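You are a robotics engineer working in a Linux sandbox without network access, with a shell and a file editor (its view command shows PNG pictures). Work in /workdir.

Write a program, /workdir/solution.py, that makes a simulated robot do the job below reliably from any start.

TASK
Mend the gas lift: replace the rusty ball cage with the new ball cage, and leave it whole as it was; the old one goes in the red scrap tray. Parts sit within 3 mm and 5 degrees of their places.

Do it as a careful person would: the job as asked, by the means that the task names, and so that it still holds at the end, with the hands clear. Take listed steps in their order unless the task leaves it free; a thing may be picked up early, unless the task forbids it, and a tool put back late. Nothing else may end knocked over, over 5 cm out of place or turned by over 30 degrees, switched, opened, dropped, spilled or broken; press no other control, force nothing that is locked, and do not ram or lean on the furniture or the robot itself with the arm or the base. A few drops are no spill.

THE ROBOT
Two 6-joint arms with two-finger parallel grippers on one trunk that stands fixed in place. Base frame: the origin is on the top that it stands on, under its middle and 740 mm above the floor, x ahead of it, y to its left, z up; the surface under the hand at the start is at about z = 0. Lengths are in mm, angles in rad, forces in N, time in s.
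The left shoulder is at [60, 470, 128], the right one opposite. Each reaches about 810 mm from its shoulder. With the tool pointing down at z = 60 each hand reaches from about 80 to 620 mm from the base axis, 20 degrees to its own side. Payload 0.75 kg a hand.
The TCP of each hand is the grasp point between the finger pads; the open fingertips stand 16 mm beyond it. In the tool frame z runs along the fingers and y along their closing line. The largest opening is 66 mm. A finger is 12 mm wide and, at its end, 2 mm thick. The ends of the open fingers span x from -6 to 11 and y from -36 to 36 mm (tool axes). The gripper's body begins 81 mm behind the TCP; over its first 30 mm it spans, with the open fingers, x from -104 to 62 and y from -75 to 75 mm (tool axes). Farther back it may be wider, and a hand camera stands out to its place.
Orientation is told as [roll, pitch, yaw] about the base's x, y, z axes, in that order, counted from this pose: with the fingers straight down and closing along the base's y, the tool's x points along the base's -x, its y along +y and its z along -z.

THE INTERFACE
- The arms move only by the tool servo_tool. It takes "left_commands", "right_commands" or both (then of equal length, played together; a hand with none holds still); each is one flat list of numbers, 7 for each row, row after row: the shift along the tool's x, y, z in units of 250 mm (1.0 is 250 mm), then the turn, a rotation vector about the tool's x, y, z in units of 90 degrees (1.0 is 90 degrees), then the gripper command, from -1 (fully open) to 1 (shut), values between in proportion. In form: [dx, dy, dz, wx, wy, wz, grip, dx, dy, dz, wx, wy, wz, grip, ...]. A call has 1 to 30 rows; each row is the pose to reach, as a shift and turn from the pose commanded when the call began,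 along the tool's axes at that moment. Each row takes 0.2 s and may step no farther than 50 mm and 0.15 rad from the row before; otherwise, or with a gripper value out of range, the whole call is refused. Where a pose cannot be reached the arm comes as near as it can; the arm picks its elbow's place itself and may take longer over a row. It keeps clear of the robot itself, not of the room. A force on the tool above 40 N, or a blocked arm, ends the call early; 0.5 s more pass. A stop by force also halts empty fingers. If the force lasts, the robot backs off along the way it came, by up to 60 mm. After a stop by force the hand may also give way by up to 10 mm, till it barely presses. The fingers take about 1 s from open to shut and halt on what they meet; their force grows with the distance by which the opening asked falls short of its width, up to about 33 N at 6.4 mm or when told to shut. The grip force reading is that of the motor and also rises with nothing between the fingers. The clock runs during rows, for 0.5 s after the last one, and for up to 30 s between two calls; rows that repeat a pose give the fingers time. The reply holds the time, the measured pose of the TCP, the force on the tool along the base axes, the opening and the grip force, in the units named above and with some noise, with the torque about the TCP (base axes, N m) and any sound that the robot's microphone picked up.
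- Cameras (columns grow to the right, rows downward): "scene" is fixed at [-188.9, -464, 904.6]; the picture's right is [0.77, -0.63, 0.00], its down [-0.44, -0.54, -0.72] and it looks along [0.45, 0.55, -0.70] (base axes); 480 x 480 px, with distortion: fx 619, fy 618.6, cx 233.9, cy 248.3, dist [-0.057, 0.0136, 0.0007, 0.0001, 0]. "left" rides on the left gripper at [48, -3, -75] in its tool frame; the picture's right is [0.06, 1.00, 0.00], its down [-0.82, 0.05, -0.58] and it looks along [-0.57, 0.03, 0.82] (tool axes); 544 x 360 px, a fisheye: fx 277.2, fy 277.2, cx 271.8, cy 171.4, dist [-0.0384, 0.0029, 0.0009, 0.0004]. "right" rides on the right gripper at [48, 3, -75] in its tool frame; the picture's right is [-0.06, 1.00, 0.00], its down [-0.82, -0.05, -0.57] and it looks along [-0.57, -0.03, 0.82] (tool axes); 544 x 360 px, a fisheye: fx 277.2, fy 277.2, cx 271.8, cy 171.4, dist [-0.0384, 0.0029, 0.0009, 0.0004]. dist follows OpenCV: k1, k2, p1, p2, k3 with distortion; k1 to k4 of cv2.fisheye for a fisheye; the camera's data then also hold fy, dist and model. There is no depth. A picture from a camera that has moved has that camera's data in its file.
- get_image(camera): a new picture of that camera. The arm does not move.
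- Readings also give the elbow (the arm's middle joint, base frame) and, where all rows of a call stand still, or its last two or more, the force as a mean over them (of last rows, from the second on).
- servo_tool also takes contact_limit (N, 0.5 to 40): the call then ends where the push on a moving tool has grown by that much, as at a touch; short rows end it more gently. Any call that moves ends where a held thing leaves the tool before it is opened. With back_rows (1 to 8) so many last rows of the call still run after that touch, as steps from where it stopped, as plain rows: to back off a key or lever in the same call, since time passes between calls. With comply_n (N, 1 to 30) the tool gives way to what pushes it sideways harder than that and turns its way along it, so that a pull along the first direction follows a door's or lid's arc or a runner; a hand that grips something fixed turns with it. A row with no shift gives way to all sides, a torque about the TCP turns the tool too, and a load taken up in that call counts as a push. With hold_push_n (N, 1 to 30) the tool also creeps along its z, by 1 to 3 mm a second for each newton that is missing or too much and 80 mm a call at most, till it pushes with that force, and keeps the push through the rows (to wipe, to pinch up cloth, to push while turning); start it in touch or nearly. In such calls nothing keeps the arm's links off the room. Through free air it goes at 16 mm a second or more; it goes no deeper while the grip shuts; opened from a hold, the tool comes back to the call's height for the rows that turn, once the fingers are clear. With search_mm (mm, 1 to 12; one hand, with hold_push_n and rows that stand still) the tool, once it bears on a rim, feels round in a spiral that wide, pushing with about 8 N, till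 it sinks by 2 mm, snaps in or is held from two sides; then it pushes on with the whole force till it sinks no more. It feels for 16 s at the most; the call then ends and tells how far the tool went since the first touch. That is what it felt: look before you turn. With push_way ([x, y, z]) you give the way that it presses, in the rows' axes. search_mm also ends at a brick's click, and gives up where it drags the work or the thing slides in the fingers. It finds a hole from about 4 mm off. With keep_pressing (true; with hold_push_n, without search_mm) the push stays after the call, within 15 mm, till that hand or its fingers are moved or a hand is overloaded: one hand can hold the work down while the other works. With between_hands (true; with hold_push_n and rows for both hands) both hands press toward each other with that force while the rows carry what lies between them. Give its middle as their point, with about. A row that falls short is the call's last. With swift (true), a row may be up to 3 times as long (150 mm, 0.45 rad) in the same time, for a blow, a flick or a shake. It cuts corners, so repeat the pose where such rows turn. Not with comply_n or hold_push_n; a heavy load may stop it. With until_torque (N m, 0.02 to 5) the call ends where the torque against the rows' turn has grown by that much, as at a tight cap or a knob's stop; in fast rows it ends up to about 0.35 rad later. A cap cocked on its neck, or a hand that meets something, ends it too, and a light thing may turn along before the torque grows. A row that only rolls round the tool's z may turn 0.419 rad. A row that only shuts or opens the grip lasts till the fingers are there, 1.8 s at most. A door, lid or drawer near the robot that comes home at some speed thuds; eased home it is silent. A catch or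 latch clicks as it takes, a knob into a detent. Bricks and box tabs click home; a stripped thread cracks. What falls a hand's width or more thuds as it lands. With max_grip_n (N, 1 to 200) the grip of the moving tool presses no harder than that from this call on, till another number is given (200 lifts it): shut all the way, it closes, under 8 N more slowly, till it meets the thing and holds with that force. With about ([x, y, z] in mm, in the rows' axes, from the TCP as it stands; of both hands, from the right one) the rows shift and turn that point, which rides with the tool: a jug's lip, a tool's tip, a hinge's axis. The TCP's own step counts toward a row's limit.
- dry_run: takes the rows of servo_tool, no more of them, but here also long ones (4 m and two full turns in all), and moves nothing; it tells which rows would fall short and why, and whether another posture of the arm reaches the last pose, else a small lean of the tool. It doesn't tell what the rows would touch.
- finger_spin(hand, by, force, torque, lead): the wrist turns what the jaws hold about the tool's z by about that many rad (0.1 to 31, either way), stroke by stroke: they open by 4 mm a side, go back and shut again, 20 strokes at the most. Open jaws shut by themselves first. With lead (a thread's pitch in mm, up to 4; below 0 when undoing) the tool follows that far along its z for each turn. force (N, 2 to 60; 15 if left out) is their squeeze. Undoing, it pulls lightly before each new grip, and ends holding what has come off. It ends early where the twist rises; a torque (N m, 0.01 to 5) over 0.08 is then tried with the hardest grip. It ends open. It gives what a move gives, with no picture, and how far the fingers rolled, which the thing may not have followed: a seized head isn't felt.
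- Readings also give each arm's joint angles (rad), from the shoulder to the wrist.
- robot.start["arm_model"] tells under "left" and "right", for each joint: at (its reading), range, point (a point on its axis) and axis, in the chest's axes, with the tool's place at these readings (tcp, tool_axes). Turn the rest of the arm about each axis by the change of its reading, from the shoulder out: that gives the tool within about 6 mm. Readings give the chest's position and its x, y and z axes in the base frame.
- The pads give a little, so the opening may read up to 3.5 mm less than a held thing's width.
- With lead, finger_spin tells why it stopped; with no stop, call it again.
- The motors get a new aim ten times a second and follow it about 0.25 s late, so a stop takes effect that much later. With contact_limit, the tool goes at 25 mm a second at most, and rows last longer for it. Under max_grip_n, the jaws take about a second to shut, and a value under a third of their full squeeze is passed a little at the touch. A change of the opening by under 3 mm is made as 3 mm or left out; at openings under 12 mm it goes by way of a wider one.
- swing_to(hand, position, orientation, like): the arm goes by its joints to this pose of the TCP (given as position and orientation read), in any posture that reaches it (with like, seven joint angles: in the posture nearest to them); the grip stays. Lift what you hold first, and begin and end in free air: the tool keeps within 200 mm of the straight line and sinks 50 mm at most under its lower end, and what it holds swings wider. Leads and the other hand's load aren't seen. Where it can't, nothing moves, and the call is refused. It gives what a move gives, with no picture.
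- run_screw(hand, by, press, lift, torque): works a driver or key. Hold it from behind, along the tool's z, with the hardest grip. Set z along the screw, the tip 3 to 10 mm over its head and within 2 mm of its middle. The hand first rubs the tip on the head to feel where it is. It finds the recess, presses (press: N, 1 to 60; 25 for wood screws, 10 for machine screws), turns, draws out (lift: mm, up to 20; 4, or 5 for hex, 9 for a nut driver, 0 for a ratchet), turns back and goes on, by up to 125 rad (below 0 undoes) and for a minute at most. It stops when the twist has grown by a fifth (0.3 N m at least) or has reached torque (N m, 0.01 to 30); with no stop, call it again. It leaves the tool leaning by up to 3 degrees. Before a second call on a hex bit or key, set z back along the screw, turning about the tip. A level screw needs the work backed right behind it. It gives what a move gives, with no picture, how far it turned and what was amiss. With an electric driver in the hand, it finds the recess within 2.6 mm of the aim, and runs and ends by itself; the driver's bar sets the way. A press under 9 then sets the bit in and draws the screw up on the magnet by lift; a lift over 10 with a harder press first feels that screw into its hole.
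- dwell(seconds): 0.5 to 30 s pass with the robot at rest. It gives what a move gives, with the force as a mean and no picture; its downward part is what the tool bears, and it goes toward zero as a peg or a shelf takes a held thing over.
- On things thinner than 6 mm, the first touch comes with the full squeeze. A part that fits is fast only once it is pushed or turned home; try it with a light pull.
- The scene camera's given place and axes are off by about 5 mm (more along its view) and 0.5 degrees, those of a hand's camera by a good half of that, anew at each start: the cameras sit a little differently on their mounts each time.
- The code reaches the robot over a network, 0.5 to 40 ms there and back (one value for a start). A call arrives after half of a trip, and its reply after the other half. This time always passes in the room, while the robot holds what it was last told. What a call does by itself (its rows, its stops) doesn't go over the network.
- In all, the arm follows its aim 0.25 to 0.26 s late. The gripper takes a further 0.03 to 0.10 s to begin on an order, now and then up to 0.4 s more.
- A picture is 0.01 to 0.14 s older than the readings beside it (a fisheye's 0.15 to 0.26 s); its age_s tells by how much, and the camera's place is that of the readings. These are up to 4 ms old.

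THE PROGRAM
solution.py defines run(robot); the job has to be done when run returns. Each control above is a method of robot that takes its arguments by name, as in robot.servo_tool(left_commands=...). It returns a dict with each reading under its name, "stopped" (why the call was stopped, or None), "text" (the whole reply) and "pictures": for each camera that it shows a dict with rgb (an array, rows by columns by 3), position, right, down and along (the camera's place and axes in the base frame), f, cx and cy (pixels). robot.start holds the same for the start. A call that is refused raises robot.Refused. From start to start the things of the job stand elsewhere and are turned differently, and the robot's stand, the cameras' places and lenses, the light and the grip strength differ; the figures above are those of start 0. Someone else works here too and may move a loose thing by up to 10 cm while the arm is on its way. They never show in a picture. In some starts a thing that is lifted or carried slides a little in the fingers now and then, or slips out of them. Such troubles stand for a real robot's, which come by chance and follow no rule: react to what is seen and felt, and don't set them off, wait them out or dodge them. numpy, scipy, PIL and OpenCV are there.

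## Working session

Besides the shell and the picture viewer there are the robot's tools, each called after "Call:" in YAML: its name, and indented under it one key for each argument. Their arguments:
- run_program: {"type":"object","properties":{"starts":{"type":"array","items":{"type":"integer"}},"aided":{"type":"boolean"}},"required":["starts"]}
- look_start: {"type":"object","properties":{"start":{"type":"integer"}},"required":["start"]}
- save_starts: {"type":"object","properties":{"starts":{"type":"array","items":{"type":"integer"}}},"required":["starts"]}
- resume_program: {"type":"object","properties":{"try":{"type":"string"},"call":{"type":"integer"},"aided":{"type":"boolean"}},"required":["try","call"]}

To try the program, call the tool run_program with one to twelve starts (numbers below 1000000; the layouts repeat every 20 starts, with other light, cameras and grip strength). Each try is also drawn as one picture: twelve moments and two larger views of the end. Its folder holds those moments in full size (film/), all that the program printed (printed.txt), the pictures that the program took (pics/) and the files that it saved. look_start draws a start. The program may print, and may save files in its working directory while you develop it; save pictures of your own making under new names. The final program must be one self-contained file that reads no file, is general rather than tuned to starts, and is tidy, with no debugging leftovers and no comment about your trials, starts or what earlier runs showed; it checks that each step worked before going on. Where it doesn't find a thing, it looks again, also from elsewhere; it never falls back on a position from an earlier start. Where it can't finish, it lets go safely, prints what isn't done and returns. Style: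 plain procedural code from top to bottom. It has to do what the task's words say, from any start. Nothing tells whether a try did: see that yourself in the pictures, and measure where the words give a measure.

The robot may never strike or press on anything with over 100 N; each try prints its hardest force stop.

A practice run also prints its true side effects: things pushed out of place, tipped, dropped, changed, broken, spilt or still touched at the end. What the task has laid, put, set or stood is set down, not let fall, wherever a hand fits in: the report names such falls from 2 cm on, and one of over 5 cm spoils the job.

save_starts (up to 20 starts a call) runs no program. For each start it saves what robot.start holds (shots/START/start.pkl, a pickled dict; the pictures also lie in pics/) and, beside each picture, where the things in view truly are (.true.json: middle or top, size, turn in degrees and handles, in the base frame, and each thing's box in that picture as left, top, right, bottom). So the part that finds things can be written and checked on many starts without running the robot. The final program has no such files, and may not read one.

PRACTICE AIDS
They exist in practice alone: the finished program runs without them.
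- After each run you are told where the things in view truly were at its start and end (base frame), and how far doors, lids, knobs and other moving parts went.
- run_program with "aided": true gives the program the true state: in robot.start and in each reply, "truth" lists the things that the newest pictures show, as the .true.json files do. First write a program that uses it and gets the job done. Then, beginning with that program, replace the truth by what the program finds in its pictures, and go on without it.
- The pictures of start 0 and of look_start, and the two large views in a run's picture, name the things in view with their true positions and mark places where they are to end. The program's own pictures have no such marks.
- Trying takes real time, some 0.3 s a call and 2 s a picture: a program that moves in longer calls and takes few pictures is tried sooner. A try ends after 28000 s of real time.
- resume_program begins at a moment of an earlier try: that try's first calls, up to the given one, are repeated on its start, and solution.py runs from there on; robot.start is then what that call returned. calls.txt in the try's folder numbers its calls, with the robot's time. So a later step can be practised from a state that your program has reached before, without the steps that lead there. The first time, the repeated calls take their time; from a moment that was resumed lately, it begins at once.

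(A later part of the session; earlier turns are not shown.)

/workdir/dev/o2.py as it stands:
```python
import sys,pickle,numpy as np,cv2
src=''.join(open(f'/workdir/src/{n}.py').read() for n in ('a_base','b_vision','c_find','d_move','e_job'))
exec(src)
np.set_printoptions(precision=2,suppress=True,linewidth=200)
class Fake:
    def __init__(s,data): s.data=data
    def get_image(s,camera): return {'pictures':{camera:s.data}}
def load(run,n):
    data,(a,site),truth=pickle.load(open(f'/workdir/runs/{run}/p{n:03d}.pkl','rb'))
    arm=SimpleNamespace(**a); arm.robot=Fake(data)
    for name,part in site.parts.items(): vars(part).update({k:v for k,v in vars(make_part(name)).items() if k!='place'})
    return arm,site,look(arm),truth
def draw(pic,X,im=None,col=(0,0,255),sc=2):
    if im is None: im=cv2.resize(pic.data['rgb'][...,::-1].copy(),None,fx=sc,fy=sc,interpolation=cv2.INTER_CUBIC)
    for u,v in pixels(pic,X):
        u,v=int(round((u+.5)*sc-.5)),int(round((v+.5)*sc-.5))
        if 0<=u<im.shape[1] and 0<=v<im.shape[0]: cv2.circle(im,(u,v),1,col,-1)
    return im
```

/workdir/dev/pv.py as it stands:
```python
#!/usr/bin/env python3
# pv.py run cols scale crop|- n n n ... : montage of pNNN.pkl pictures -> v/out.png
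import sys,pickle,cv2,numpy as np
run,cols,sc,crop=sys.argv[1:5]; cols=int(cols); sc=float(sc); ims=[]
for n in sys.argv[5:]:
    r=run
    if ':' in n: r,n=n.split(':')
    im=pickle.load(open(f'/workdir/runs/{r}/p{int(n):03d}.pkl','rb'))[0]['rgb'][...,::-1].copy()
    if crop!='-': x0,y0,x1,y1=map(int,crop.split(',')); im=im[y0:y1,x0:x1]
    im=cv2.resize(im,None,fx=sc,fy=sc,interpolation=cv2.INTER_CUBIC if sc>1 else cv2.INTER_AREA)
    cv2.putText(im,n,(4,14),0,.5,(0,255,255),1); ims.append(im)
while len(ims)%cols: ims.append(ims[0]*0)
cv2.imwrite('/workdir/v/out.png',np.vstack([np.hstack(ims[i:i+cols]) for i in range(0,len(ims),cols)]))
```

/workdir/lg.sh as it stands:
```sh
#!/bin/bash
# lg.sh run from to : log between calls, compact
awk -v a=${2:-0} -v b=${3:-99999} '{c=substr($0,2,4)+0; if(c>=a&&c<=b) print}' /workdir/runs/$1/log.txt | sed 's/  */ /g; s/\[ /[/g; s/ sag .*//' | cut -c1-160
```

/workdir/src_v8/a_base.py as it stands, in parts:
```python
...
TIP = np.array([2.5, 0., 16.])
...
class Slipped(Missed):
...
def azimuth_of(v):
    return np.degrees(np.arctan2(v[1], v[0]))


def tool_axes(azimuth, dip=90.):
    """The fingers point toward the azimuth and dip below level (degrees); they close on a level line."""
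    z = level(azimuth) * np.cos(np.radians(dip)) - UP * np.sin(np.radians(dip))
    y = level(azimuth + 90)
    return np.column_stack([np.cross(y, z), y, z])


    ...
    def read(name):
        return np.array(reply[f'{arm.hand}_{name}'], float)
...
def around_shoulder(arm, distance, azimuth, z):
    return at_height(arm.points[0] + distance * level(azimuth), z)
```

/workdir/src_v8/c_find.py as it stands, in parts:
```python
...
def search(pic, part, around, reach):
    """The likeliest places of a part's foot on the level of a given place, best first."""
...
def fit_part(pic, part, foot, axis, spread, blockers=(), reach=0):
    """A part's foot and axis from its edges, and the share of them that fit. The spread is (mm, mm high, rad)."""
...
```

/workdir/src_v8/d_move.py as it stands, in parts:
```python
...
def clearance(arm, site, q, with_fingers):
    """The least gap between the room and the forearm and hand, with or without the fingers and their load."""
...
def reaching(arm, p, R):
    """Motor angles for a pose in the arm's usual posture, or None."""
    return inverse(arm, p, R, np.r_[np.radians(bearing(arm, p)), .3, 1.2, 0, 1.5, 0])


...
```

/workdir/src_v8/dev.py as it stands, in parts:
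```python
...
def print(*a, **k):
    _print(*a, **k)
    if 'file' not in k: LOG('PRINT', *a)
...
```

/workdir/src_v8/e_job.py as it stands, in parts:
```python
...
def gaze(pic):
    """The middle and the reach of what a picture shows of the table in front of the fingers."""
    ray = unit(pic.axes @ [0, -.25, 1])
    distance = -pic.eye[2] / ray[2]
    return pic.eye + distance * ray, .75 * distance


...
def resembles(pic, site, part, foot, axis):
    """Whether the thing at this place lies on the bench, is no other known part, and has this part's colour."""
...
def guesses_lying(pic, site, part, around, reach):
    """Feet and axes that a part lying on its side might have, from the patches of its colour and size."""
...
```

Call:
run_program:
  starts: [0,1,2,3,4,5,6,7,8,9,10,11]
  aided: true

```text
start 0: the program ran to its end; ended at 133 s after 74 calls; force stops 0; side effects: none; picture: runs/041_start0/film.png
truly, at the start (base frame, mm): new ball cage middle [167.0, 12.0, 22.0], turned -90.0 degrees; outer column middle [287.0, -157.0, 153.0], turned -90.0 degrees; column end cap middle [287.0, -157.0, 243.0], turned -90.0 degrees; red scrap tray top [313.0, -16.0, 4.0], turned -108.0 degrees; arm pad middle [342.0, 378.0, 37.0], turned -90.0 degrees; pad plate middle [420.0, 378.0, 21.0], turned -90.0 degrees; armrest leaflet middle [566.0, 533.0, 133.0], turned -90.0 degrees; armrest column middle [367.0, 764.0, 105.0], turned -90.0 degrees; height trigger middle [227.0, 738.0, 31.0], turned -90.0 degrees; post collar middle [292.0, 778.0, 24.0], turned -90.0 degrees
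truly, at the end (base frame, mm): new ball cage middle [167.0, 12.0, 22.0], turned -90.0 degrees; outer column middle [287.0, -157.0, 153.0], turned -90.0 degrees; brass washer middle [287.0, -157.0, 235.0], turned -90.0 degrees; retaining clip middle [287.0, -157.0, 243.0], turned -90.0 degrees; column end cap middle [314.0, -299.0, 18.0], turned 147.0 degrees; red scrap tray top [313.0, -16.0, 4.0], turned -108.0 degrees; arm pad middle [342.0, 378.0, 37.0], turned -90.0 degrees; pad plate middle [420.0, 378.0, 21.0], turned -90.0 degrees; armrest leaflet middle [566.0, 533.0, 133.0], turned -90.0 degrees; armrest column middle [367.0, 764.0, 105.0], turned -90.0 degrees; height trigger middle [227.0, 738.0, 31.0], turned -90.0 degrees; post collar middle [292.0, 778.0, 24.0], turned -90.0 degrees
cap: it slipped out of the fingers; trying again
Stopped: the cap was not found within reach.
Not done: park the cap, park the clip, park the brass washer, park the column, park the fibre washer, park the race, scrap the rusty cage, put on the new cage, put on the race, put on the fibre washer, put on the column, put on the brass washer, put on the clip, put on the cap

start 1: the program ran to its end; ended at 1076 s after 959 calls; force stops 0; side effects: none; picture: runs/041_start1/film.png
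truly, at the start (base frame, mm): new ball cage middle [238.0, 12.0, 22.0], turned -90.0 degrees; outer column middle [358.0, -157.0, 153.0], turned -90.0 degrees; column end cap middle [358.0, -157.0, 243.0], turned -90.0 degrees; red scrap tray top [366.0, -19.0, 4.0], turned -95.0 degrees; arm pad middle [413.0, 378.0, 37.0], turned -90.0 degrees; pad plate middle [491.0, 378.0, 21.0], turned -90.0 degrees; height trigger middle [298.0, 738.0, 31.0], turned -90.0 degrees; armrest column middle [438.0, 764.0, 105.0], turned -90.0 degrees; armrest leaflet middle [637.0, 533.0, 133.0], turned -90.0 degrees; post collar middle [363.0, 778.0, 24.0], turned -90.0 degrees
truly, at the end (base frame, mm): new ball cage middle [358.0, -157.0, 219.0], turned -122.0 degrees; outer column middle [358.0, -157.0, 153.0], turned 143.0 degrees; brass washer middle [358.0, -157.0, 235.0], turned -109.0 degrees; retaining clip middle [358.0, -157.0, 243.0], turned -109.0 degrees; column end cap middle [281.0, -600.0, 18.0], turned -119.0 degrees; rusty ball cage middle [369.0, -10.0, 7.0], turned -104.0 degrees; red scrap tray top [366.0, -19.0, 4.0], turned -95.0 degrees; arm pad middle [413.0, 378.0, 37.0], turned -90.0 degrees; pad plate middle [491.0, 378.0, 21.0], turned -90.0 degrees; height trigger middle [298.0, 738.0, 31.0], turned -90.0 degrees; armrest column middle [438.0, 764.0, 105.0], turned -90.0 degrees; armrest leaflet middle [637.0, 533.0, 133.0], turned -90.0 degrees; post collar middle [363.0, 778.0, 24.0], turned -90.0 degrees
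fibre washer: it is not on the lift; trying again
fibre washer: it slipped out of the fingers; trying again
race: the fingers did not shut squarely on it (23.9 mm); trying again
fibre washer: it slipped out of the fingers; trying again
column: it slipped out of the fingers; trying again
column: it sits askew in the fingers or jams, and needs a new hold; trying again
brass washer: the fingers did not shut squarely on it (0.0 mm); trying again
Stopped: the cap was not found within reach.
Not done: put on the cap

start 2: the program ran to its end; ended at 450 s after 317 calls; force stops 0; side effects: none; picture: runs/041_start2/film.png
truly, at the start (base frame, mm): new ball cage middle [167.0, 83.0, 22.0], turned -90.0 degrees; outer column middle [287.0, -87.0, 153.0], turned -90.0 degrees; column end cap middle [287.0, -86.0, 243.0], turned -90.0 degrees; red scrap tray top [287.0, 102.0, 4.0], turned -59.0 degrees; arm pad middle [342.0, 449.0, 37.0], turned -90.0 degrees; pad plate middle [420.0, 449.0, 21.0], turned -90.0 degrees; armrest leaflet middle [566.0, 604.0, 133.0], turned -90.0 degrees; armrest column middle [367.0, 835.0, 105.0], turned -90.0 degrees
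truly, at the end (base frame, mm): rubber bumper middle [287.0, -86.0, 206.0], turned -92.0 degrees; bearing race middle [287.0, -86.0, 214.0], turned -92.0 degrees; new ball cage middle [167.0, 83.0, 22.0], turned -90.0 degrees; fibre washer middle [602.0, -498.0, 2.0], turned 77.0 degrees; outer column middle [423.0, -270.0, 80.0], turned 62.0 degrees; brass washer middle [266.0, -337.0, 2.0], turned -128.0 degrees; retaining clip middle [292.0, -391.0, 5.0], turned -139.0 degrees; column end cap middle [299.0, -469.0, 18.0], turned 34.0 degrees; red scrap tray top [287.0, 102.0, 4.0], turned -59.0 degrees; arm pad middle [342.0, 449.0, 37.0], turned -90.0 degrees; pad plate middle [420.0, 449.0, 21.0], turned -90.0 degrees; armrest leaflet middle [566.0, 604.0, 133.0], turned -90.0 degrees; armrest column middle [367.0, 835.0, 105.0], turned -90.0 degrees
cap: it slipped out of the fingers; trying again
column: it slipped out of the fingers; trying again
fibre washer: it is not on the lift; trying again
Stopped: the fibre washer was not found within reach.
Not done: park the fibre washer, park the race, scrap the rusty cage, put on the new cage, put on the race, put on the fibre washer, put on the column, put on the brass washer, put on the clip, put on the cap

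start 3: the program ran to its end; ended at 226 s after 175 calls; force stops 0; side effects: none; picture: runs/041_start3/film.png
truly, at the start (base frame, mm): new ball cage middle [167.0, 12.0, 22.0], turned -90.0 degrees; outer column middle [287.0, -157.0, 153.0], turned -90.0 degrees; column end cap middle [287.0, -157.0, 243.0], turned -90.0 degrees; red scrap tray top [264.0, 73.0, 4.0], turned -101.0 degrees; arm pad middle [342.0, 378.0, 37.0], turned -90.0 degrees; pad plate middle [420.0, 378.0, 21.0], turned -90.0 degrees; armrest leaflet middle [566.0, 533.0, 133.0], turned -90.0 degrees; armrest column middle [367.0, 764.0, 105.0], turned -90.0 degrees; height trigger middle [227.0, 738.0, 31.0], turned -90.0 degrees; post collar middle [292.0, 778.0, 24.0], turned -90.0 degrees
truly, at the end (base frame, mm): rubber bumper middle [287.0, -157.0, 206.0], turned -90.0 degrees; bearing race middle [287.0, -157.0, 214.0], turned -90.0 degrees; new ball cage middle [167.0, 12.0, 22.0], turned -90.0 degrees; bearing race middle [287.0, -157.0, 224.0], turned -90.0 degrees; outer column middle [334.0, -394.0, 24.0], turned -86.0 degrees; brass washer middle [274.0, -331.0, 2.0], turned -112.0 degrees; retaining clip middle [286.0, -430.0, 5.0], turned -67.0 degrees; column end cap middle [312.0, -466.0, 18.0], turned -143.0 degrees; rusty ball cage middle [287.0, -157.0, 219.0], turned -90.0 degrees; red scrap tray top [264.0, 73.0, 4.0], turned -101.0 degrees; arm pad middle [342.0, 378.0, 37.0], turned -90.0 degrees; pad plate middle [420.0, 378.0, 21.0], turned -90.0 degrees; armrest leaflet middle [566.0, 533.0, 133.0], turned -90.0 degrees; armrest column middle [367.0, 764.0, 105.0], turned -90.0 degrees; height trigger middle [227.0, 738.0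, 31.0], turned -90.0 degrees; post collar middle [292.0, 778.0, 24.0], turned -90.0 degrees
column: it slipped out of the fingers; trying again
Stopped: the column was not found within reach.
Not done: park the column, park the fibre washer, park the race, scrap the rusty cage, put on the new cage, put on the race, put on the fibre washer, put on the column, put on the brass washer, put on the clip, put on the cap

start 4: the program ran to its end; ended at 171 s after 81 calls; force stops 0; side effects: none; picture: runs/041_start4/film.png
truly, at the start (base frame, mm): new ball cage middle [167.0, 83.0, 22.0], turned -90.0 degrees; outer column middle [287.0, -87.0, 153.0], turned -90.0 degrees; column end cap middle [287.0, -86.0, 243.0], turned -90.0 degrees; red scrap tray top [296.0, 99.0, 4.0], turned -121.0 degrees; arm pad middle [342.0, 449.0, 37.0], turned -90.0 degrees; pad plate middle [420.0, 449.0, 21.0], turned -90.0 degrees; armrest leaflet middle [566.0, 604.0, 133.0], turned -90.0 degrees; armrest column middle [367.0, 835.0, 105.0], turned -90.0 degrees
truly, at the end (base frame, mm): new ball cage middle [167.0, 83.0, 22.0], turned -90.0 degrees; outer column middle [287.0, -87.0, 153.0], turned -89.0 degrees; brass washer middle [287.0, -87.0, 235.0], turned -89.0 degrees; retaining clip middle [287.0, -86.0, 243.0], turned -90.0 degrees; column end cap middle [268.0, -493.0, 18.0], turned -46.0 degrees; red scrap tray top [296.0, 99.0, 4.0], turned -121.0 degrees; arm pad middle [342.0, 449.0, 37.0], turned -90.0 degrees; pad plate middle [420.0, 449.0, 21.0], turned -90.0 degrees; armrest leaflet middle [566.0, 604.0, 133.0], turned -90.0 degrees; armrest column middle [367.0, 835.0, 105.0], turned -90.0 degrees
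cap: it slipped out of the fingers; trying again
Stopped: the cap was not found within reach.
Not done: park the cap, park the clip, park the brass washer, park the column, park the fibre washer, park the race, scrap the rusty cage, put on the new cage, put on the race, put on the fibre washer, put on the column, put on the brass washer, put on the clip, put on the cap

start 5: the program ran to its end; ended at 1059 s after 929 calls; force stops 3, the hardest at 40 N; side effects: none; picture: runs/041_start5/film.png
truly, at the start (base frame, mm): new ball cage middle [132.0, 47.0, 22.0], turned -90.0 degrees; outer column middle [252.0, -122.0, 153.0], turned -90.0 degrees; column end cap middle [252.0, -122.0, 243.0], turned -90.0 degrees; red scrap tray top [238.0, 99.0, 4.0], turned -76.0 degrees; arm pad middle [307.0, 413.0, 37.0], turned -90.0 degrees; pad plate middle [385.0, 413.0, 21.0], turned -90.0 degrees; armrest leaflet middle [531.0, 568.0, 133.0], turned -90.0 degrees; armrest column middle [332.0, 799.0, 105.0], turned -90.0 degrees; height trigger middle [192.0, 773.0, 31.0], turned -90.0 degrees
truly, at the end (base frame, mm): new ball cage middle [252.0, -122.0, 219.0], turned -100.0 degrees; outer column middle [252.0, -122.0, 153.0], turned -92.0 degrees; column end cap middle [252.0, -121.0, 243.0], turned -95.0 degrees; rusty ball cage middle [239.0, 73.0, 7.0], turned -103.0 degrees; red scrap tray top [240.0, 96.0, 4.0], turned -76.0 degrees; arm pad middle [307.0, 413.0, 37.0], turned -90.0 degrees; pad plate middle [385.0, 413.0, 21.0], turned -90.0 degrees; armrest leaflet middle [531.0, 568.0, 133.0], turned -90.0 degrees; armrest column middle [332.0, 799.0, 105.0], turned -90.0 degrees; height trigger middle [192.0, 773.0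, 31.0], turned -90.0 degrees
fibre washer: it is not on the lift; trying again
rusty cage: it slipped out of the fingers; trying again
new cage: it slipped out of the fingers; trying again
new cage: the arm was stopped on its way; trying again
new cage: it sits askew in the fingers or jams, and needs a new hold; trying again
clip: it slipped out of the fingers; trying again
clip: the arm was stopped on its way; trying again
clip: the arm was stopped on its way; trying again
Done: the new ball cage is in, the lift is whole, and the rusty cage lies in the scrap tray.

start 6: the program ran to its end; ended at 1166 s after 1101 calls; force stops 4, the hardest at 60 N; side effects: none; picture: runs/041_start6/film.png
truly, at the start (base frame, mm): new ball cage middle [238.0, 12.0, 22.0], turned -90.0 degrees; outer column middle [358.0, -157.0, 153.0], turned -90.0 degrees; column end cap middle [358.0, -157.0, 243.0], turned -90.0 degrees; red scrap tray top [352.0, 64.0, 4.0], turned -71.0 degrees; arm pad middle [413.0, 378.0, 37.0], turned -90.0 degrees; pad plate middle [491.0, 378.0, 21.0], turned -90.0 degrees; height trigger middle [298.0, 738.0, 31.0], turned -90.0 degrees; armrest column middle [438.0, 764.0, 105.0], turned -90.0 degrees; armrest leaflet middle [637.0, 533.0, 133.0], turned -90.0 degrees; post collar middle [363.0, 778.0, 24.0], turned -90.0 degrees
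truly, at the end (base frame, mm): new ball cage middle [358.0, -157.0, 219.0], turned -111.0 degrees; outer column middle [358.0, -157.0, 153.0], turned -116.0 degrees; column end cap middle [358.0, -157.0, 243.0], turned -44.0 degrees; rusty ball cage middle [354.0, 43.0, 7.0], turned -71.0 degrees; red scrap tray top [351.0, 63.0, 4.0], turned -71.0 degrees; arm pad middle [413.0, 378.0, 37.0], turned -90.0 degrees; pad plate middle [491.0, 378.0, 21.0], turned -90.0 degrees; height trigger middle [298.0, 738.0, 31.0], turned -90.0 degrees; armrest column middle [438.0, 764.0, 105.0], turned -90.0 degrees; armrest leaflet middle [637.0, 533.0, 133.0], turned -90.0 degrees; post collar middle [363.0, 778.0, 24.0], turned -90.0 degrees
cap: it slipped out of the fingers; trying again
clip: it slipped out of the fingers; trying again
clip: the arm was stopped on its way; trying again
clip: the arm was stopped on its way; trying again
clip: the arm was stopped on its way; trying again
clip: the arm was stopped on its way; trying again
clip: the fingers did not shut squarely on it (0.0 mm); trying again
clip: the fingers did not shut squarely on it (0.0 mm); trying again
clip: the fingers did not shut squarely on it (0.0 mm); trying again
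fibre washer: it is not on the lift; trying again
column: it slipped out of the fingers; trying again
brass washer: it sits askew in the fingers or jams, and needs a new hold; trying again
brass washer: it sits askew in the fingers or jams, and needs a new hold; trying again
Done: the new ball cage is in, the lift is whole, and the rusty cage lies in the scrap tray.

start 7: the program ran to its end; ended at 1519 s after 1438 calls; force stops 0; side effects: none; picture: runs/041_start7/film.png
truly, at the start (base frame, mm): new ball cage middle [238.0, 12.0, 22.0], turned -90.0 degrees; outer column middle [358.0, -157.0, 153.0], turned -90.0 degrees; column end cap middle [358.0, -157.0, 243.0], turned -90.0 degrees; red scrap tray top [345.0, 67.0, 4.0], turned -102.0 degrees; arm pad middle [413.0, 378.0, 37.0], turned -90.0 degrees; pad plate middle [491.0, 378.0, 21.0], turned -90.0 degrees; height trigger middle [298.0, 738.0, 31.0], turned -90.0 degrees; armrest column middle [438.0, 764.0, 105.0], turned -90.0 degrees; armrest leaflet middle [637.0, 533.0, 133.0], turned -90.0 degrees; post collar middle [363.0, 778.0, 24.0], turned -90.0 degrees
truly, at the end (base frame, mm): 
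cap: it slipped out of the fingers; trying again
fibre washer: the fingers did not shut squarely on it (23.1 mm); trying again
fibre washer: the fingers did not shut squarely on it (23.5 mm); trying again
rusty cage: it slipped out of the fingers; trying again
column: it slipped out of the fingers; trying again
cap: it sits askew in the fingers or jams, and needs a new hold; trying again
cap: it sits askew in the fingers or jams, and needs a new hold; trying again
cap: it sits askew in the fingers or jams, and needs a new hold; trying again
cap: it sits askew in the fingers or jams, and needs a new hold; trying again
cap: it sits askew in the fingers or jams, and needs a new hold; trying again
cap: it sits askew in the fingers or jams, and needs a new hold; trying again
cap: it sits askew in the fingers or jams, and needs a new hold; trying again
cap: it sits askew in the fingers or jams, and needs a new hold; trying again
cap: it sits askew in the fingers or jams, and needs a new hold; trying again
cap: it sits askew in the fingers or jams, and needs a new hold; trying again
Stopped: the cap could not be moved.
Not done: put on the cap

start 8: the program ran to its end; ended at 411 s after 313 calls; force stops 0; side effects: none; picture: runs/041_start8/film.png
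truly, at the start (base frame, mm): new ball cage middle [132.0, 47.0, 22.0], turned -90.0 degrees; outer column middle [252.0, -122.0, 153.0], turned -90.0 degrees; column end cap middle [252.0, -122.0, 243.0], turned -90.0 degrees; red scrap tray top [243.0, 89.0, 4.0], turned -78.0 degrees; arm pad middle [307.0, 413.0, 37.0], turned -90.0 degrees; pad plate middle [385.0, 413.0, 21.0], turned -90.0 degrees; armrest leaflet middle [531.0, 568.0, 133.0], turned -90.0 degrees; armrest column middle [332.0, 799.0, 105.0], turned -90.0 degrees; height trigger middle [192.0, 773.0, 31.0], turned -90.0 degrees
truly, at the end (base frame, mm): rubber bumper middle [252.0, -122.0, 206.0], turned -91.0 degrees; bearing race middle [252.0, -122.0, 214.0], turned -91.0 degrees; new ball cage middle [-10.0, 250.0, 11.0], turned 125.0 degrees; bearing race middle [178.0, -254.0, 2.0], turned -99.0 degrees; fibre washer middle [227.0, -288.0, 2.0], turned -132.0 degrees; outer column middle [470.0, -391.0, 80.0], turned -139.0 degrees; brass washer middle [271.0, -339.0, 2.0], turned -128.0 degrees; retaining clip middle [295.0, -392.0, 5.0], turned -140.0 degrees; column end cap middle [308.0, -467.0, 18.0], turned -151.0 degrees; rusty ball cage middle [231.0, 58.0, 7.0], turned -87.0 degrees; red scrap tray top [240.0, 89.0, 4.0], turned -79.0 degrees; arm pad middle [307.0, 413.0, 37.0], turned -90.0 degrees; pad plate middle [385.0, 413.0, 21.0], turned -90.0 degrees; armrest leaflet middle [531.0, 568.0, 133.0], turned -90.0 degrees; armrest column middle [332.0, 799.0, 105.0], turned -90.0 degrees; height trigger middle [192.0, 773.0, 31.0], turned -90.0 degrees
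new cage: it slipped out of the fingers; trying again
Stopped: the new cage was not found within reach.
Not done: put on the new cage, put on the race, put on the fibre washer, put on the column, put on the brass washer, put on the clip, put on the cap

start 9: the program ran to its end; ended at 1034 s after 976 calls; force stops 0; side effects: none; picture: runs/041_start9/film.png
truly, at the start (base frame, mm): new ball cage middle [96.0, 83.0, 22.0], turned -90.0 degrees; outer column middle [217.0, -87.0, 153.0], turned -90.0 degrees; column end cap middle [216.0, -86.0, 243.0], turned -90.0 degrees; red scrap tray top [208.0, 113.0, 4.0], turned -61.0 degrees; arm pad middle [271.0, 449.0, 37.0], turned -90.0 degrees; pad plate middle [349.0, 449.0, 21.0], turned -90.0 degrees; armrest leaflet middle [495.0, 604.0, 133.0], turned -90.0 degrees; armrest column middle [296.0, 835.0, 105.0], turned -90.0 degrees
truly, at the end (base frame, mm): new ball cage middle [216.0, -86.0, 219.0], turned -69.0 degrees; outer column middle [216.0, -86.0, 153.0], turned -97.0 degrees; column end cap middle [217.0, -86.0, 243.0], turned -114.0 degrees; rusty ball cage middle [223.0, 106.0, 7.0], turned -43.0 degrees; red scrap tray top [213.0, 109.0, 4.0], turned -61.0 degrees; arm pad middle [271.0, 449.0, 37.0], turned -90.0 degrees; pad plate middle [349.0, 449.0, 21.0], turned -90.0 degrees; armrest leaflet middle [495.0, 604.0, 133.0], turned -90.0 degrees; armrest column middle [296.0, 835.0, 105.0], turned -90.0 degrees
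race: the fingers did not shut squarely on it (23.2 mm); trying again
race: the fingers did not shut squarely on it (23.1 mm); trying again
rusty cage: it slipped out of the fingers; trying again
race: it slipped out of the fingers; trying again
race: it sits askew in the fingers or jams, and needs a new hold; trying again
cap: it slipped out of the fingers; trying again
Done: the new ball cage is in, the lift is whole, and the rusty cage lies in the scrap tray.

start 10: the program ran to its end; ended at 990 s after 832 calls; force stops 0; side effects: none; picture: runs/041_start10/film.png
truly, at the start (base frame, mm): new ball cage middle [167.0, 12.0, 22.0], turned -90.0 degrees; outer column middle [287.0, -157.0, 153.0], turned -90.0 degrees; column end cap middle [287.0, -157.0, 243.0], turned -90.0 degrees; red scrap tray top [304.0, 9.0, 4.0], turned -57.0 degrees; arm pad middle [342.0, 378.0, 37.0], turned -90.0 degrees; pad plate middle [420.0, 378.0, 21.0], turned -90.0 degrees; armrest leaflet middle [566.0, 533.0, 133.0], turned -90.0 degrees; armrest column middle [367.0, 764.0, 105.0], turned -90.0 degrees; height trigger middle [227.0, 738.0, 31.0], turned -90.0 degrees; post collar middle [292.0, 778.0, 24.0], turned -90.0 degrees
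truly, at the end (base frame, mm): new ball cage middle [287.0, -157.0, 219.0], turned -98.0 degrees; outer column middle [287.0, -157.0, 153.0], turned -88.0 degrees; column end cap middle [287.0, -157.0, 243.0], turned -80.0 degrees; rusty ball cage middle [305.0, 20.0, 7.0], turned -156.0 degrees; red scrap tray top [304.0, 10.0, 4.0], turned -57.0 degrees; arm pad middle [342.0, 378.0, 37.0], turned -90.0 degrees; pad plate middle [420.0, 378.0, 21.0], turned -90.0 degrees; armrest leaflet middle [566.0, 533.0, 133.0], turned -90.0 degrees; armrest column middle [367.0, 764.0, 105.0], turned -90.0 degrees; height trigger middle [227.0, 738.0, 31.0], turned -90.0 degrees; post collar middle [292.0, 778.0, 24.0], turned -90.0 degrees
rusty cage: the scrap tray is not found within reach; trying again
race: it slipped out of the fingers; trying again
fibre washer: it slipped out of the fingers; trying again
cap: it slipped out of the fingers; trying again
Done: the new ball cage is in, the lift is whole, and the rusty cage lies in the scrap tray.

start 11: the program ran to its end; ended at 220 s after 173 calls; force stops 0; side effects: none; picture: runs/041_start11/film.png
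truly, at the start (base frame, mm): new ball cage middle [96.0, 83.0, 22.0], turned -90.0 degrees; outer column middle [217.0, -87.0, 153.0], turned -90.0 degrees; column end cap middle [216.0, -86.0, 243.0], turned -90.0 degrees; red scrap tray top [221.0, 69.0, 4.0], turned -118.0 degrees; arm pad middle [271.0, 449.0, 37.0], turned -90.0 degrees; pad plate middle [349.0, 449.0, 21.0], turned -90.0 degrees; armrest leaflet middle [495.0, 604.0, 133.0], turned -90.0 degrees; armrest column middle [296.0, 835.0, 105.0], turned -90.0 degrees
truly, at the end (base frame, mm): new ball cage middle [96.0, 83.0, 22.0], turned -90.0 degrees; bearing race middle [217.0, -86.0, 224.0], turned -88.0 degrees; outer column middle [186.0, -349.0, 24.0], turned -178.0 degrees; brass washer middle [316.0, -368.0, 2.0], turned -129.0 degrees; retaining clip middle [305.0, -414.0, 5.0], turned -15.0 degrees; column end cap middle [310.0, -480.0, 18.0], turned -169.0 degrees; red scrap tray top [221.0, 69.0, 4.0], turned -118.0 degrees; arm pad middle [271.0, 449.0, 37.0], turned -90.0 degrees; pad plate middle [349.0, 449.0, 21.0], turned -90.0 degrees; armrest leaflet middle [495.0, 604.0, 133.0], turned -90.0 degrees; armrest column middle [296.0, 835.0, 105.0], turned -90.0 degrees
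column: it slipped out of the fingers; trying again
Stopped: the column was not found within reach.
Not done: park the column, park the fibre washer, park the race, scrap the rusty cage, put on the new cage, put on the race, put on the fibre washer, put on the column, put on the brass washer, put on the clip, put on the cap
```

```bash
cd /workdir && cat > /tmp/t21.py <<'E'
import pickle,glob,re,sys
# for each DROP: truth of that part in later pictures + identify lines
for d in sorted(glob.glob(f'/workdir/runs/{sys.argv[1]}_start*'),key=lambda s:int(s.split('start')[1])):
    L=open(d+'/log.txt').read().split('\n'); cur=None
    for i,l in enumerate(L):
        m=re.search(r'===== ([a-z ]+) (park|scrap|put_on)',l)
        if m: cur=m.group(1)
        if 'slipped out' in l:
            name=re.search(r'PRINT ([a-z ]+):',l).group(1)
            key={'cap':'end cap','clip':'clip','column':'outer','race':'race','rusty cage':'rusty','new cage':'new ball'}.get(name,name)
            seq=''; tr=None; first=None
            for l2 in L[i+1:]:
                m=re.search(r'look p(\d+)',l2)
                if m:
                    n=int(m.group(1)); first=first or n
                    t=[x for x in pickle.load(open(f'{d}/p{n:03d}.pkl','rb'))[2] if key in x['name'] and x['centre'][2]<100]
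                    if t and tr is None: tr=(t[0]['centre'],t[0].get('tilt'))
                m=re.search(r'identify ([a-z ]+?) (None|\[)',l2)
                if m: seq+='.' if m.group(2)=='None' else 'S' if l2.strip().endswith('1.0]') else 'L'
                if 'TOPPLE' in l2: seq+='T'
                if 'pale rim' in l2: seq+='r'
                if 'GRASPED' in l2: seq+='G'; break
                if 'Stopped' in l2: seq+='X'; break
            print(d.split('start')[1],name,'call',l[1:5],'p',first,tr,seq)
E
python3 /tmp/t21.py 041
```

```text
0 cap call   29 p 5 ([314.0, -299.0, 18.0], 180) S....SSS.S..S....SX
1 fibre washer call  257 p 21 ([473.0, -398.0, 2.0], 180) .SSG
1 fibre washer call  542 p 45 ([122.0, -66.0, 2.0], 0) SSG
1 column call  639 p 52 ([273.0, -443.0, 25.0], 90) ...LLrG
2 cap call   33 p 5 None ......SSG
2 column call  172 p 21 ([373.0, -349.0, 25.0], 90) ..LLrG
3 column call  138 p 13 ([334.0, -394.0, 24.0], 90) .............S...X
4 cap call   26 p 5 ([268.0, -493.0, 18.0], 180) S.S.S...S...L.S.SS...X
5 rusty cage call  300 p 27 ([344.0, -139.0, 3.0], 0) SSG
5 new cage call  367 p 36 ([50.0, 68.0, 3.0], 180) ...SSSG
5 clip call  783 p 69 None SSG
6 cap call   28 p 5 ([323.0, -471.0, 18.0], 0) SSG
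6 clip call   86 p 9 ([305.0, -431.0, 5.0], 0) SSSSSSSSSSSSSSSSG
6 column call  656 p 63 ([469.0, -517.0, 80.0], 0) SSG
7 cap call   24 p 5 ([327.0, -479.0, 18.0], 180) SSSSG
7 rusty cage call  290 p 26 ([500.0, -339.0, 3.0], 0) SSSG
7 column call  681 p 52 ([476.0, -465.0, 80.0], 0) SSG
8 new cage call  271 p 24 ([-10.0, 250.0, 11.0], 90) .S.L.LLSS...S...X
9 rusty cage call  267 p 22 ([364.0, -174.0, 3.0], 0) SSG
9 race call  398 p 36 ([188.0, -219.0, 2.0], 0) .SSG
9 cap call  909 p 69 ([232.0, -242.0, 18.0], 0) SSG
10 race call  353 p 34 ([36.0, -211.0, 2.0], 0) LS.L..L.L.L.SSG
10 fibre washer call  469 p 52 ([224.0, -249.0, 2.0], 180) SSG
10 cap call  767 p 72 ([294.0, -426.0, 18.0], 0) SSG
11 column call  140 p 13 ([186.0, -349.0, 24.0], 90) ...........L...X
```

```bash
cd /workdir && python3 dev/pv.py 041_start0 4 0.65 - 5 6 7 12 041_start3:13 041_start3:14 041_start3:15 041_start3:16 041_start11:13 041_start11:14 041_start11:15 041_start11:16 041_start7:5 041_start7:6 041_start7:8 041_start7:9
```

```text
(no output)
```

View /workdir/v/out.png

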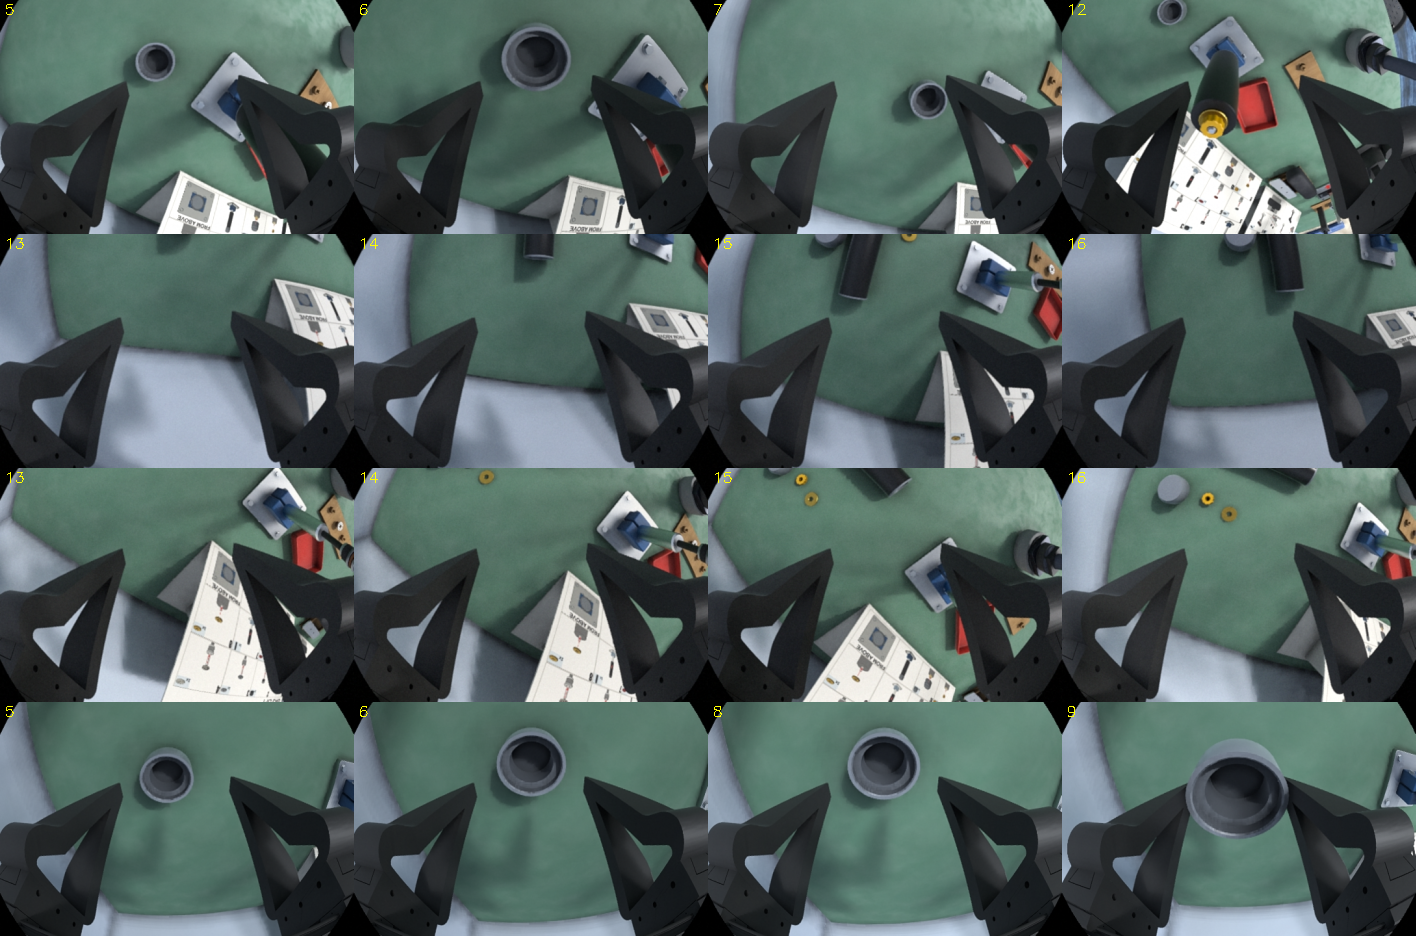

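```bash
cd /workdir && python3 dev/pv.py 041_start3 4 0.65 - 23 24 25 26 041_start11:22 041_start11:23 041_start11:24 041_start11:25; cat > /tmp/t22.py <<'E'
exec(open('/workdir/dev/o2.py').read())
for run,ns in (('041_start3',(15,16,24,25,26)),('041_start11',(22,23,24,25))):
  for n in ns:
    arm,site,pic,truth=load(run,n); part=site.parts['column']
    c=np.array([t['centre'] for t in truth if 'outer' in t['name']] or [[0,0,0]])[0]
    G=[(g,a) for g,a in guesses_lying(pic,site,part,*gaze(pic)) if np.linalg.norm(g+80*a-c)<90]
    out=[]
    for g,a in G:
        f,t,s=fit_part(pic,part,g,a,(8,4,.08),reach=10); out.append(((g+80*a)[:2].round(),round(azimuth_of(a)),round(s,2),resembles(pic,site,part,f,a)))
    print(run,n,c,out)
E
python3 /tmp/t22.py | sed 's/np.float64//g; s/array//g; s/np.//g'
```

```text
041_start3 15 [ 334. -394.   24.] []
041_start3 16 [ 334. -394.   24.] []
041_start3 24 [ 334. -394.   24.] [(([ 337., -400.]), 38, (0.29), True_), (([ 337., -401.]), -142, (0.22), True_)]
041_start3 25 [ 334. -394.   24.] [(([ 335., -400.]), 40, (0.17), True_), (([ 334., -400.]), -140, (0.15), True_)]
041_start3 26 [ 334. -394.   24.] [(([ 340., -434.]), 4, (0.29), True_), (([ 340., -434.]), -176, (0.33), True_)]
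041_start11 22 [ 186. -349.   24.] []
041_start11 23 [ 186. -349.   24.] []
041_start11 24 [ 186. -349.   24.] [(([ 189., -341.]), 92, (0.78), True_), (([ 189., -342.]), -88, (0.85), True_)]
041_start11 25 [ 186. -349.   24.] [(([ 187., -380.]), 89, (0.46), True_), (([ 187., -380.]), -91, (0.39), True_)]
```

View /workdir/v/out.png

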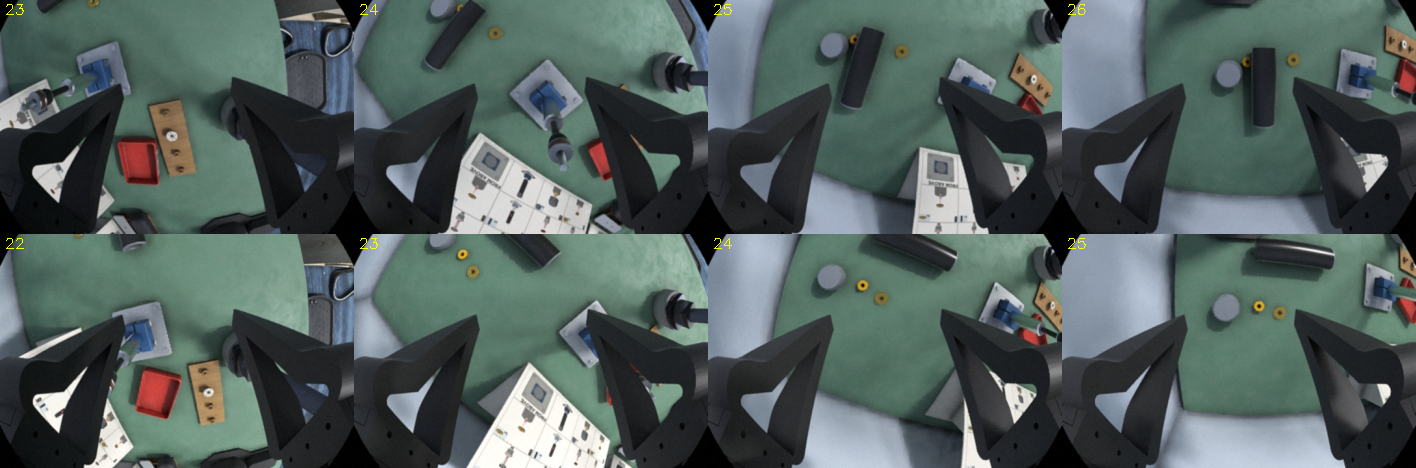

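```bash
cd /workdir && ./lg.sh 041_start5 783 830 | grep -E "identify|STOPPED|PRINT|GRASPED|slide|travel" | cut -c1-150 | head -20; echo; ./lg.sh 041_start5 367 420 | grep -E "STOPPED|PRINT|GRASPED|slide|travel|identify" | cut -c1-150 | tail -12; echo; ./lg.sh 041_start1 915 | grep -E "identify|travel False|====" | cut -c1-100 | head -30; echo;  ./lg.sh 041_start2 270 | grep -E "identify [a-z ]+\[|travel False|====" | cut -c1-100 | head; echo; ./lg.sh 041_start10 | grep -E -B1 -A8 "tray \[" | grep -E "tray|share_of|descended|PRINT" | cut -c1-120 | head -20
```

```text
[783 895.3] PRINT DROP at [259.0 -123.0 299.0]
[783 901.6] PRINT clip: it slipped out of the fingers; trying again
[784 903.0] travel False [245.4 -127.8 79.6] miss [4.8 8.8 202.8] [0.8 -0.9 -0.3]
[785 903.0] STOPPED stopped in row 5 (right hand): the force on the tool passed its limit at 40 N (the readings are from after the stop); the commande
[785 904.9] PRINT clip: the arm was stopped on its way; trying again
[786 905.9] travel False [245.4 -127.8 79.6] miss [9.1 8.0 157.6] [-4.2 2.4 0.1]
[787 905.9] STOPPED stopped in row 4 (right hand): the force on the tool passed its limit at 40 N (the readings are from after the stop); the commande
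[787 907.5] PRINT clip: the arm was stopped on its way; trying again
[788 908.5] travel False [245.4 -127.8 79.6] miss [10.3 6.7 157.8] [-4.1 1.9 -0.1]
[788 908.5] travel False [250.1 -119.0 170.0] miss [5.5 -2.1 67.4] [9.0 -5.2 -0.1]
[789 912.4] travel True [155.2 -147.2 170.0] miss [3.9 -0.8 0.6] [-0.1 -0.5 -0.2]
[790 912.4] identify clip [192.1 -241.7 0.0] [0.0 0.0 1.0]
[793 922.4] travel True [192.1 -241.7 39.6] miss [1.4 -1.1 1.4] [-0.1 -0.3 -0.2]
[794 922.4] identify clip [192.5 -244.4 0.0] [0.0 0.0 1.0]
[795 924.8] slide [192.5 -244.4 14.0] miss [1.7 -0.9 1.8] F [-0.4 1.5 0.2]
[805 933.3] GRASPED clip w 19.6 tip-foot [0.5 -0.6 1.4]
[806 935.1] slide [192.9 -244.9 36.4] miss [-0.5 -1.4 0.6] F [-1.2 -3.6 -3.6]
[807 941.3] travel True [249.9 -114.9 271.5] miss [1.5 -0.9 4.7] [0.4 -0.7 -0.3]

[385 480.5] slide [44.8 73.3 14.0] miss [0.9 0.4 -3.0] F [1.4 15.1 1.6]
[394 488.1] GRASPED new cage w 21.3 tip-foot [1.2 -0.2 5.2]
[395 489.9] slide [46.0 73.1 40.2] miss [1.3 0.2 2.8] F [-0.8 -13.1 -3.6]
[397 499.6] travel True [370.1 -415.2 110.0] miss [-4.2 2.8 -5.1] [0.9 0.5 -0.3]
[399 501.6] slide [370.1 -415.2 14.0] miss [-4.2 3.3 -1.6] F [3.0 -0.2 0.5]
[409 510.6] slide [371.2 -411.8 30.0] miss [-4.8 3.3 -1.4] F [-2.5 -0.5 -0.5]
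[409 510.6] PRINT new cage: it sits askew in the fingers or jams, and needs a new hold; trying again
[411 513.7] travel True [362.0 -416.6 75.3] miss [-1.9 2.0 0.3] [0.5 0.2 -0.2]
[412 513.7] identify new cage [370.9 -414.8 0.0] [0.0 0.0 1.0]
[414 517.8] travel True [370.9 -414.8 35.3] miss [-1.4 0.9 -1.6] [0.4 -0.0 0.1]
[415 517.8] identify new cage [370.0 -414.9 0.0] [0.0 0.0 1.0]
[416 520.6] slide [370.0 -414.9 14.0] miss [0.2 2.3 -0.3] F [3.3 1.1 1.3]

[918 993.9] ===== cap put_on real 1203
[921 1000.0] identify cap [281.2 -602.4 -3.9] [0.0 0.0 1.0]
[924 1003.8] identify cap [281.3 -601.3 -2.8] [0.0 0.0 1.0]
[927 1008.2] identify cap [282.1 -601.9 -4.6] [0.0 0.0 1.0]
[928 1011.5] travel False [241.1 -539.7 170.0] miss [-2.6 142.4 -0.1] [0.5 -0.3 42.1]
[930 1016.1] identify cap None None
[932 1019.7] identify cap None None
[934 1023.4] identify cap [511.1 -184.7 -1.6] [0.0 0.0 1.0]
[937 1031.9] identify cap None None
[939 1037.3] identify cap [487.3 290.5 -4.4] [0.0 0.0 1.0]
[942 1042.2] identify cap None None
[944 1045.2] identify cap None None
[946 1049.2] identify cap None None
[948 1053.5] identify cap None None
[950 1056.5] identify cap [282.8 -600.2 -0.9] [0.0 0.0 1.0]
[953 1061.8] identify cap [281.6 -600.3 -3.6] [0.0 0.0 1.0]
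[956 1067.6] identify cap None None
[958 1070.9] identify cap None None

[281 370.4] identify fibre washer [608.2 -495.4 0.0] [0.0 0.0 1.0]
[284 378.1] identify fibre washer [279.9 32.8 11.9] [0.8 0.6 0.0]
[289 390.9] identify fibre washer [276.6 55.3 0.0] [0.0 0.0 1.0]
[292 399.5] travel False [176.3 -150.6 280.0] miss [103.9 204.7 -248.4] [-28.4 10.1 -2.4]
[298 410.9] identify fibre washer [611.9 -493.0 0.0] [0.0 0.0 1.0]
[301 417.0] identify fibre washer [228.5 134.8 0.0] [0.0 0.0 1.0]
[310 436.8] identify fibre washer [607.6 -490.0 0.0] [0.0 0.0 1.0]
[315 445.3] identify fibre washer [615.5 -498.9 0.0] [0.0 0.0 1.0]

[233 274.4] tray [294.6 -8.6 4.0] 24
[235 276.8] tray [310.3 -5.9 4.0] 38
[238 284.8] tray [333.0 -14.8 4.0] 24
[240 286.4] share_of 0.78 [307.9 -10.3 4.0]
[240 286.4] PRINT rusty cage: the scrap tray is not found within reach; trying again
[242 291.9] tray [293.1 -7.3 4.0] 24
[244 294.3] tray [311.4 -10.5 4.0] 39
[246 298.4] tray [305.7 18.1 4.0] 48
[248 300.0] share_of 1.00 [303.5 13.6 4.0]
```

```bash
cd /workdir && ./lg.sh 041_start10 233 248 | grep -E "look p" | cut -c1-60; for s in 1 5 6 7 8 9; do ./lg.sh 041_start$s | grep -E "tray \[" | tail -2 | tr '\n' ' '; echo; done; python3 dev/pv.py 041_start10 3 0.8 - 21 22 23 25 26 27
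```

```text
[233 274.4] look p019 tip [288.0 -101.3 284.4] w 22.3 [('rus
[235 276.8] look p020 tip [399.0 -205.3 283.7] w 22.3 [('rus
[238 284.8] look p021 tip [311.5 -5.8 149.4] w 22.3 [('rusty
[240 286.4] look p022 tip [309.3 -7.0 110.0] w 22.3 [('rusty
[242 291.9] look p023 tip [291.2 -101.2 280.8] w 22.3 [('rus
[244 294.3] look p024 tip [398.6 -206.0 285.2] w 22.3 [('rus
[246 298.4] look p025 tip [271.6 -13.5 148.4] w 22.3 [('rust
[248 300.0] look p026 tip [304.7 17.6 122.6] w 22.3 [('rusty
[368 404.9] tray [376.9 -18.7 4.0] 47 [370 408.8] tray [365.7 -13.1 4.0] 42 
[323 383.1] tray [232.4 80.9 4.0] 38 [325 388.0] tray [232.0 82.3 4.0] 37 
[403 474.2] tray [352.6 38.3 4.0] 37 [405 478.4] tray [350.8 43.5 4.0] 38 
[348 394.8] tray [335.0 44.7 4.0] 46 [350 399.1] tray [333.7 45.5 4.0] 41 
[227 262.6] tray [233.6 60.4 4.0] 36 
[291 333.7] tray [202.6 128.5 4.0] 38 [293 337.8] tray [221.7 111.0 4.0] 47 
```

View /workdir/v/out.png

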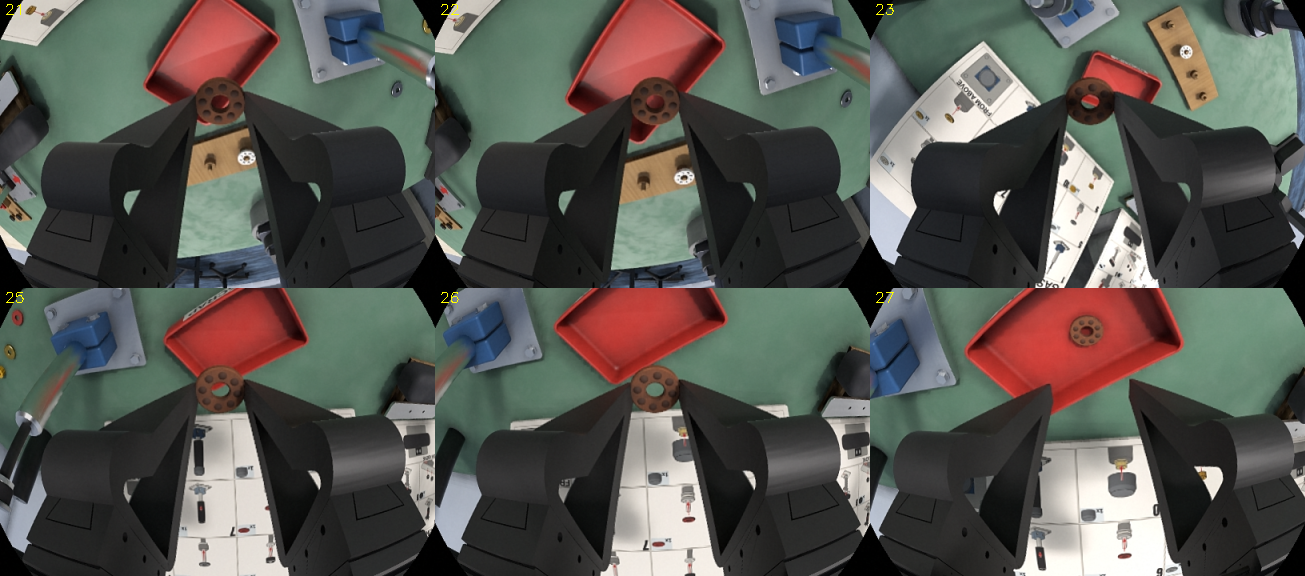

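```bash
cd /workdir && cat > /tmp/t23.py <<'E'
exec(open('/workdir/dev/o2.py').read())
arm,site,pic,truth=load('041_start4',5); site.parts['cap'].place=None
print(site.centre,np.degrees(arm.offset))
m=TIP-[0,0,5.5]
for r in (300,340,380,420,460,500):
    out=[]
    for dip,z in ((130,17),(130,50),(40,50),(40,17)):
        R=tool_axes(15,dip); q=reaching(arm,around_shoulder(arm,r,15,z)-R@m,R)
        out.append(None if q is None else (np.degrees(q[1:5]).round().astype(int).tolist(),int(clearance(arm,site,q,True))))
    print(r,out)
E
python3 /tmp/t23.py
```

```text
[279.56 -86.08   0.  ] [ 0.64 -0.26  0.39 -0.55  1.57  0.8 ]
300 [([30, 98, 1, 91], 99), ([26, 96, 1, 96], 95), ([-17, 162, 1, -16], 39), ([-5, 164, 1, -30], 55)]
340 [([36, 86, 1, 96], 82), ([33, 85, 1, 101], 82), ([-9, 154, 1, -17], 50), ([0, 156, 1, -28], 63)]
380 [([43, 73, 1, 102], 44), ([40, 71, 1, 107], 44), ([-2, 147, 1, -16], 59), ([5, 148, 1, -25], 70)]
420 [([52, 56, 1, 111], 5), ([49, 54, 1, 115], 5), ([4, 139, 1, -14], 67), ([10, 140, 1, -21], 76)]
460 [None, None, ([9, 130, 1, -11], 75), ([15, 131, 1, -18], 82)]
500 [None, None, ([15, 121, 1, -8], 81), ([20, 122, 1, -14], 81)]
```

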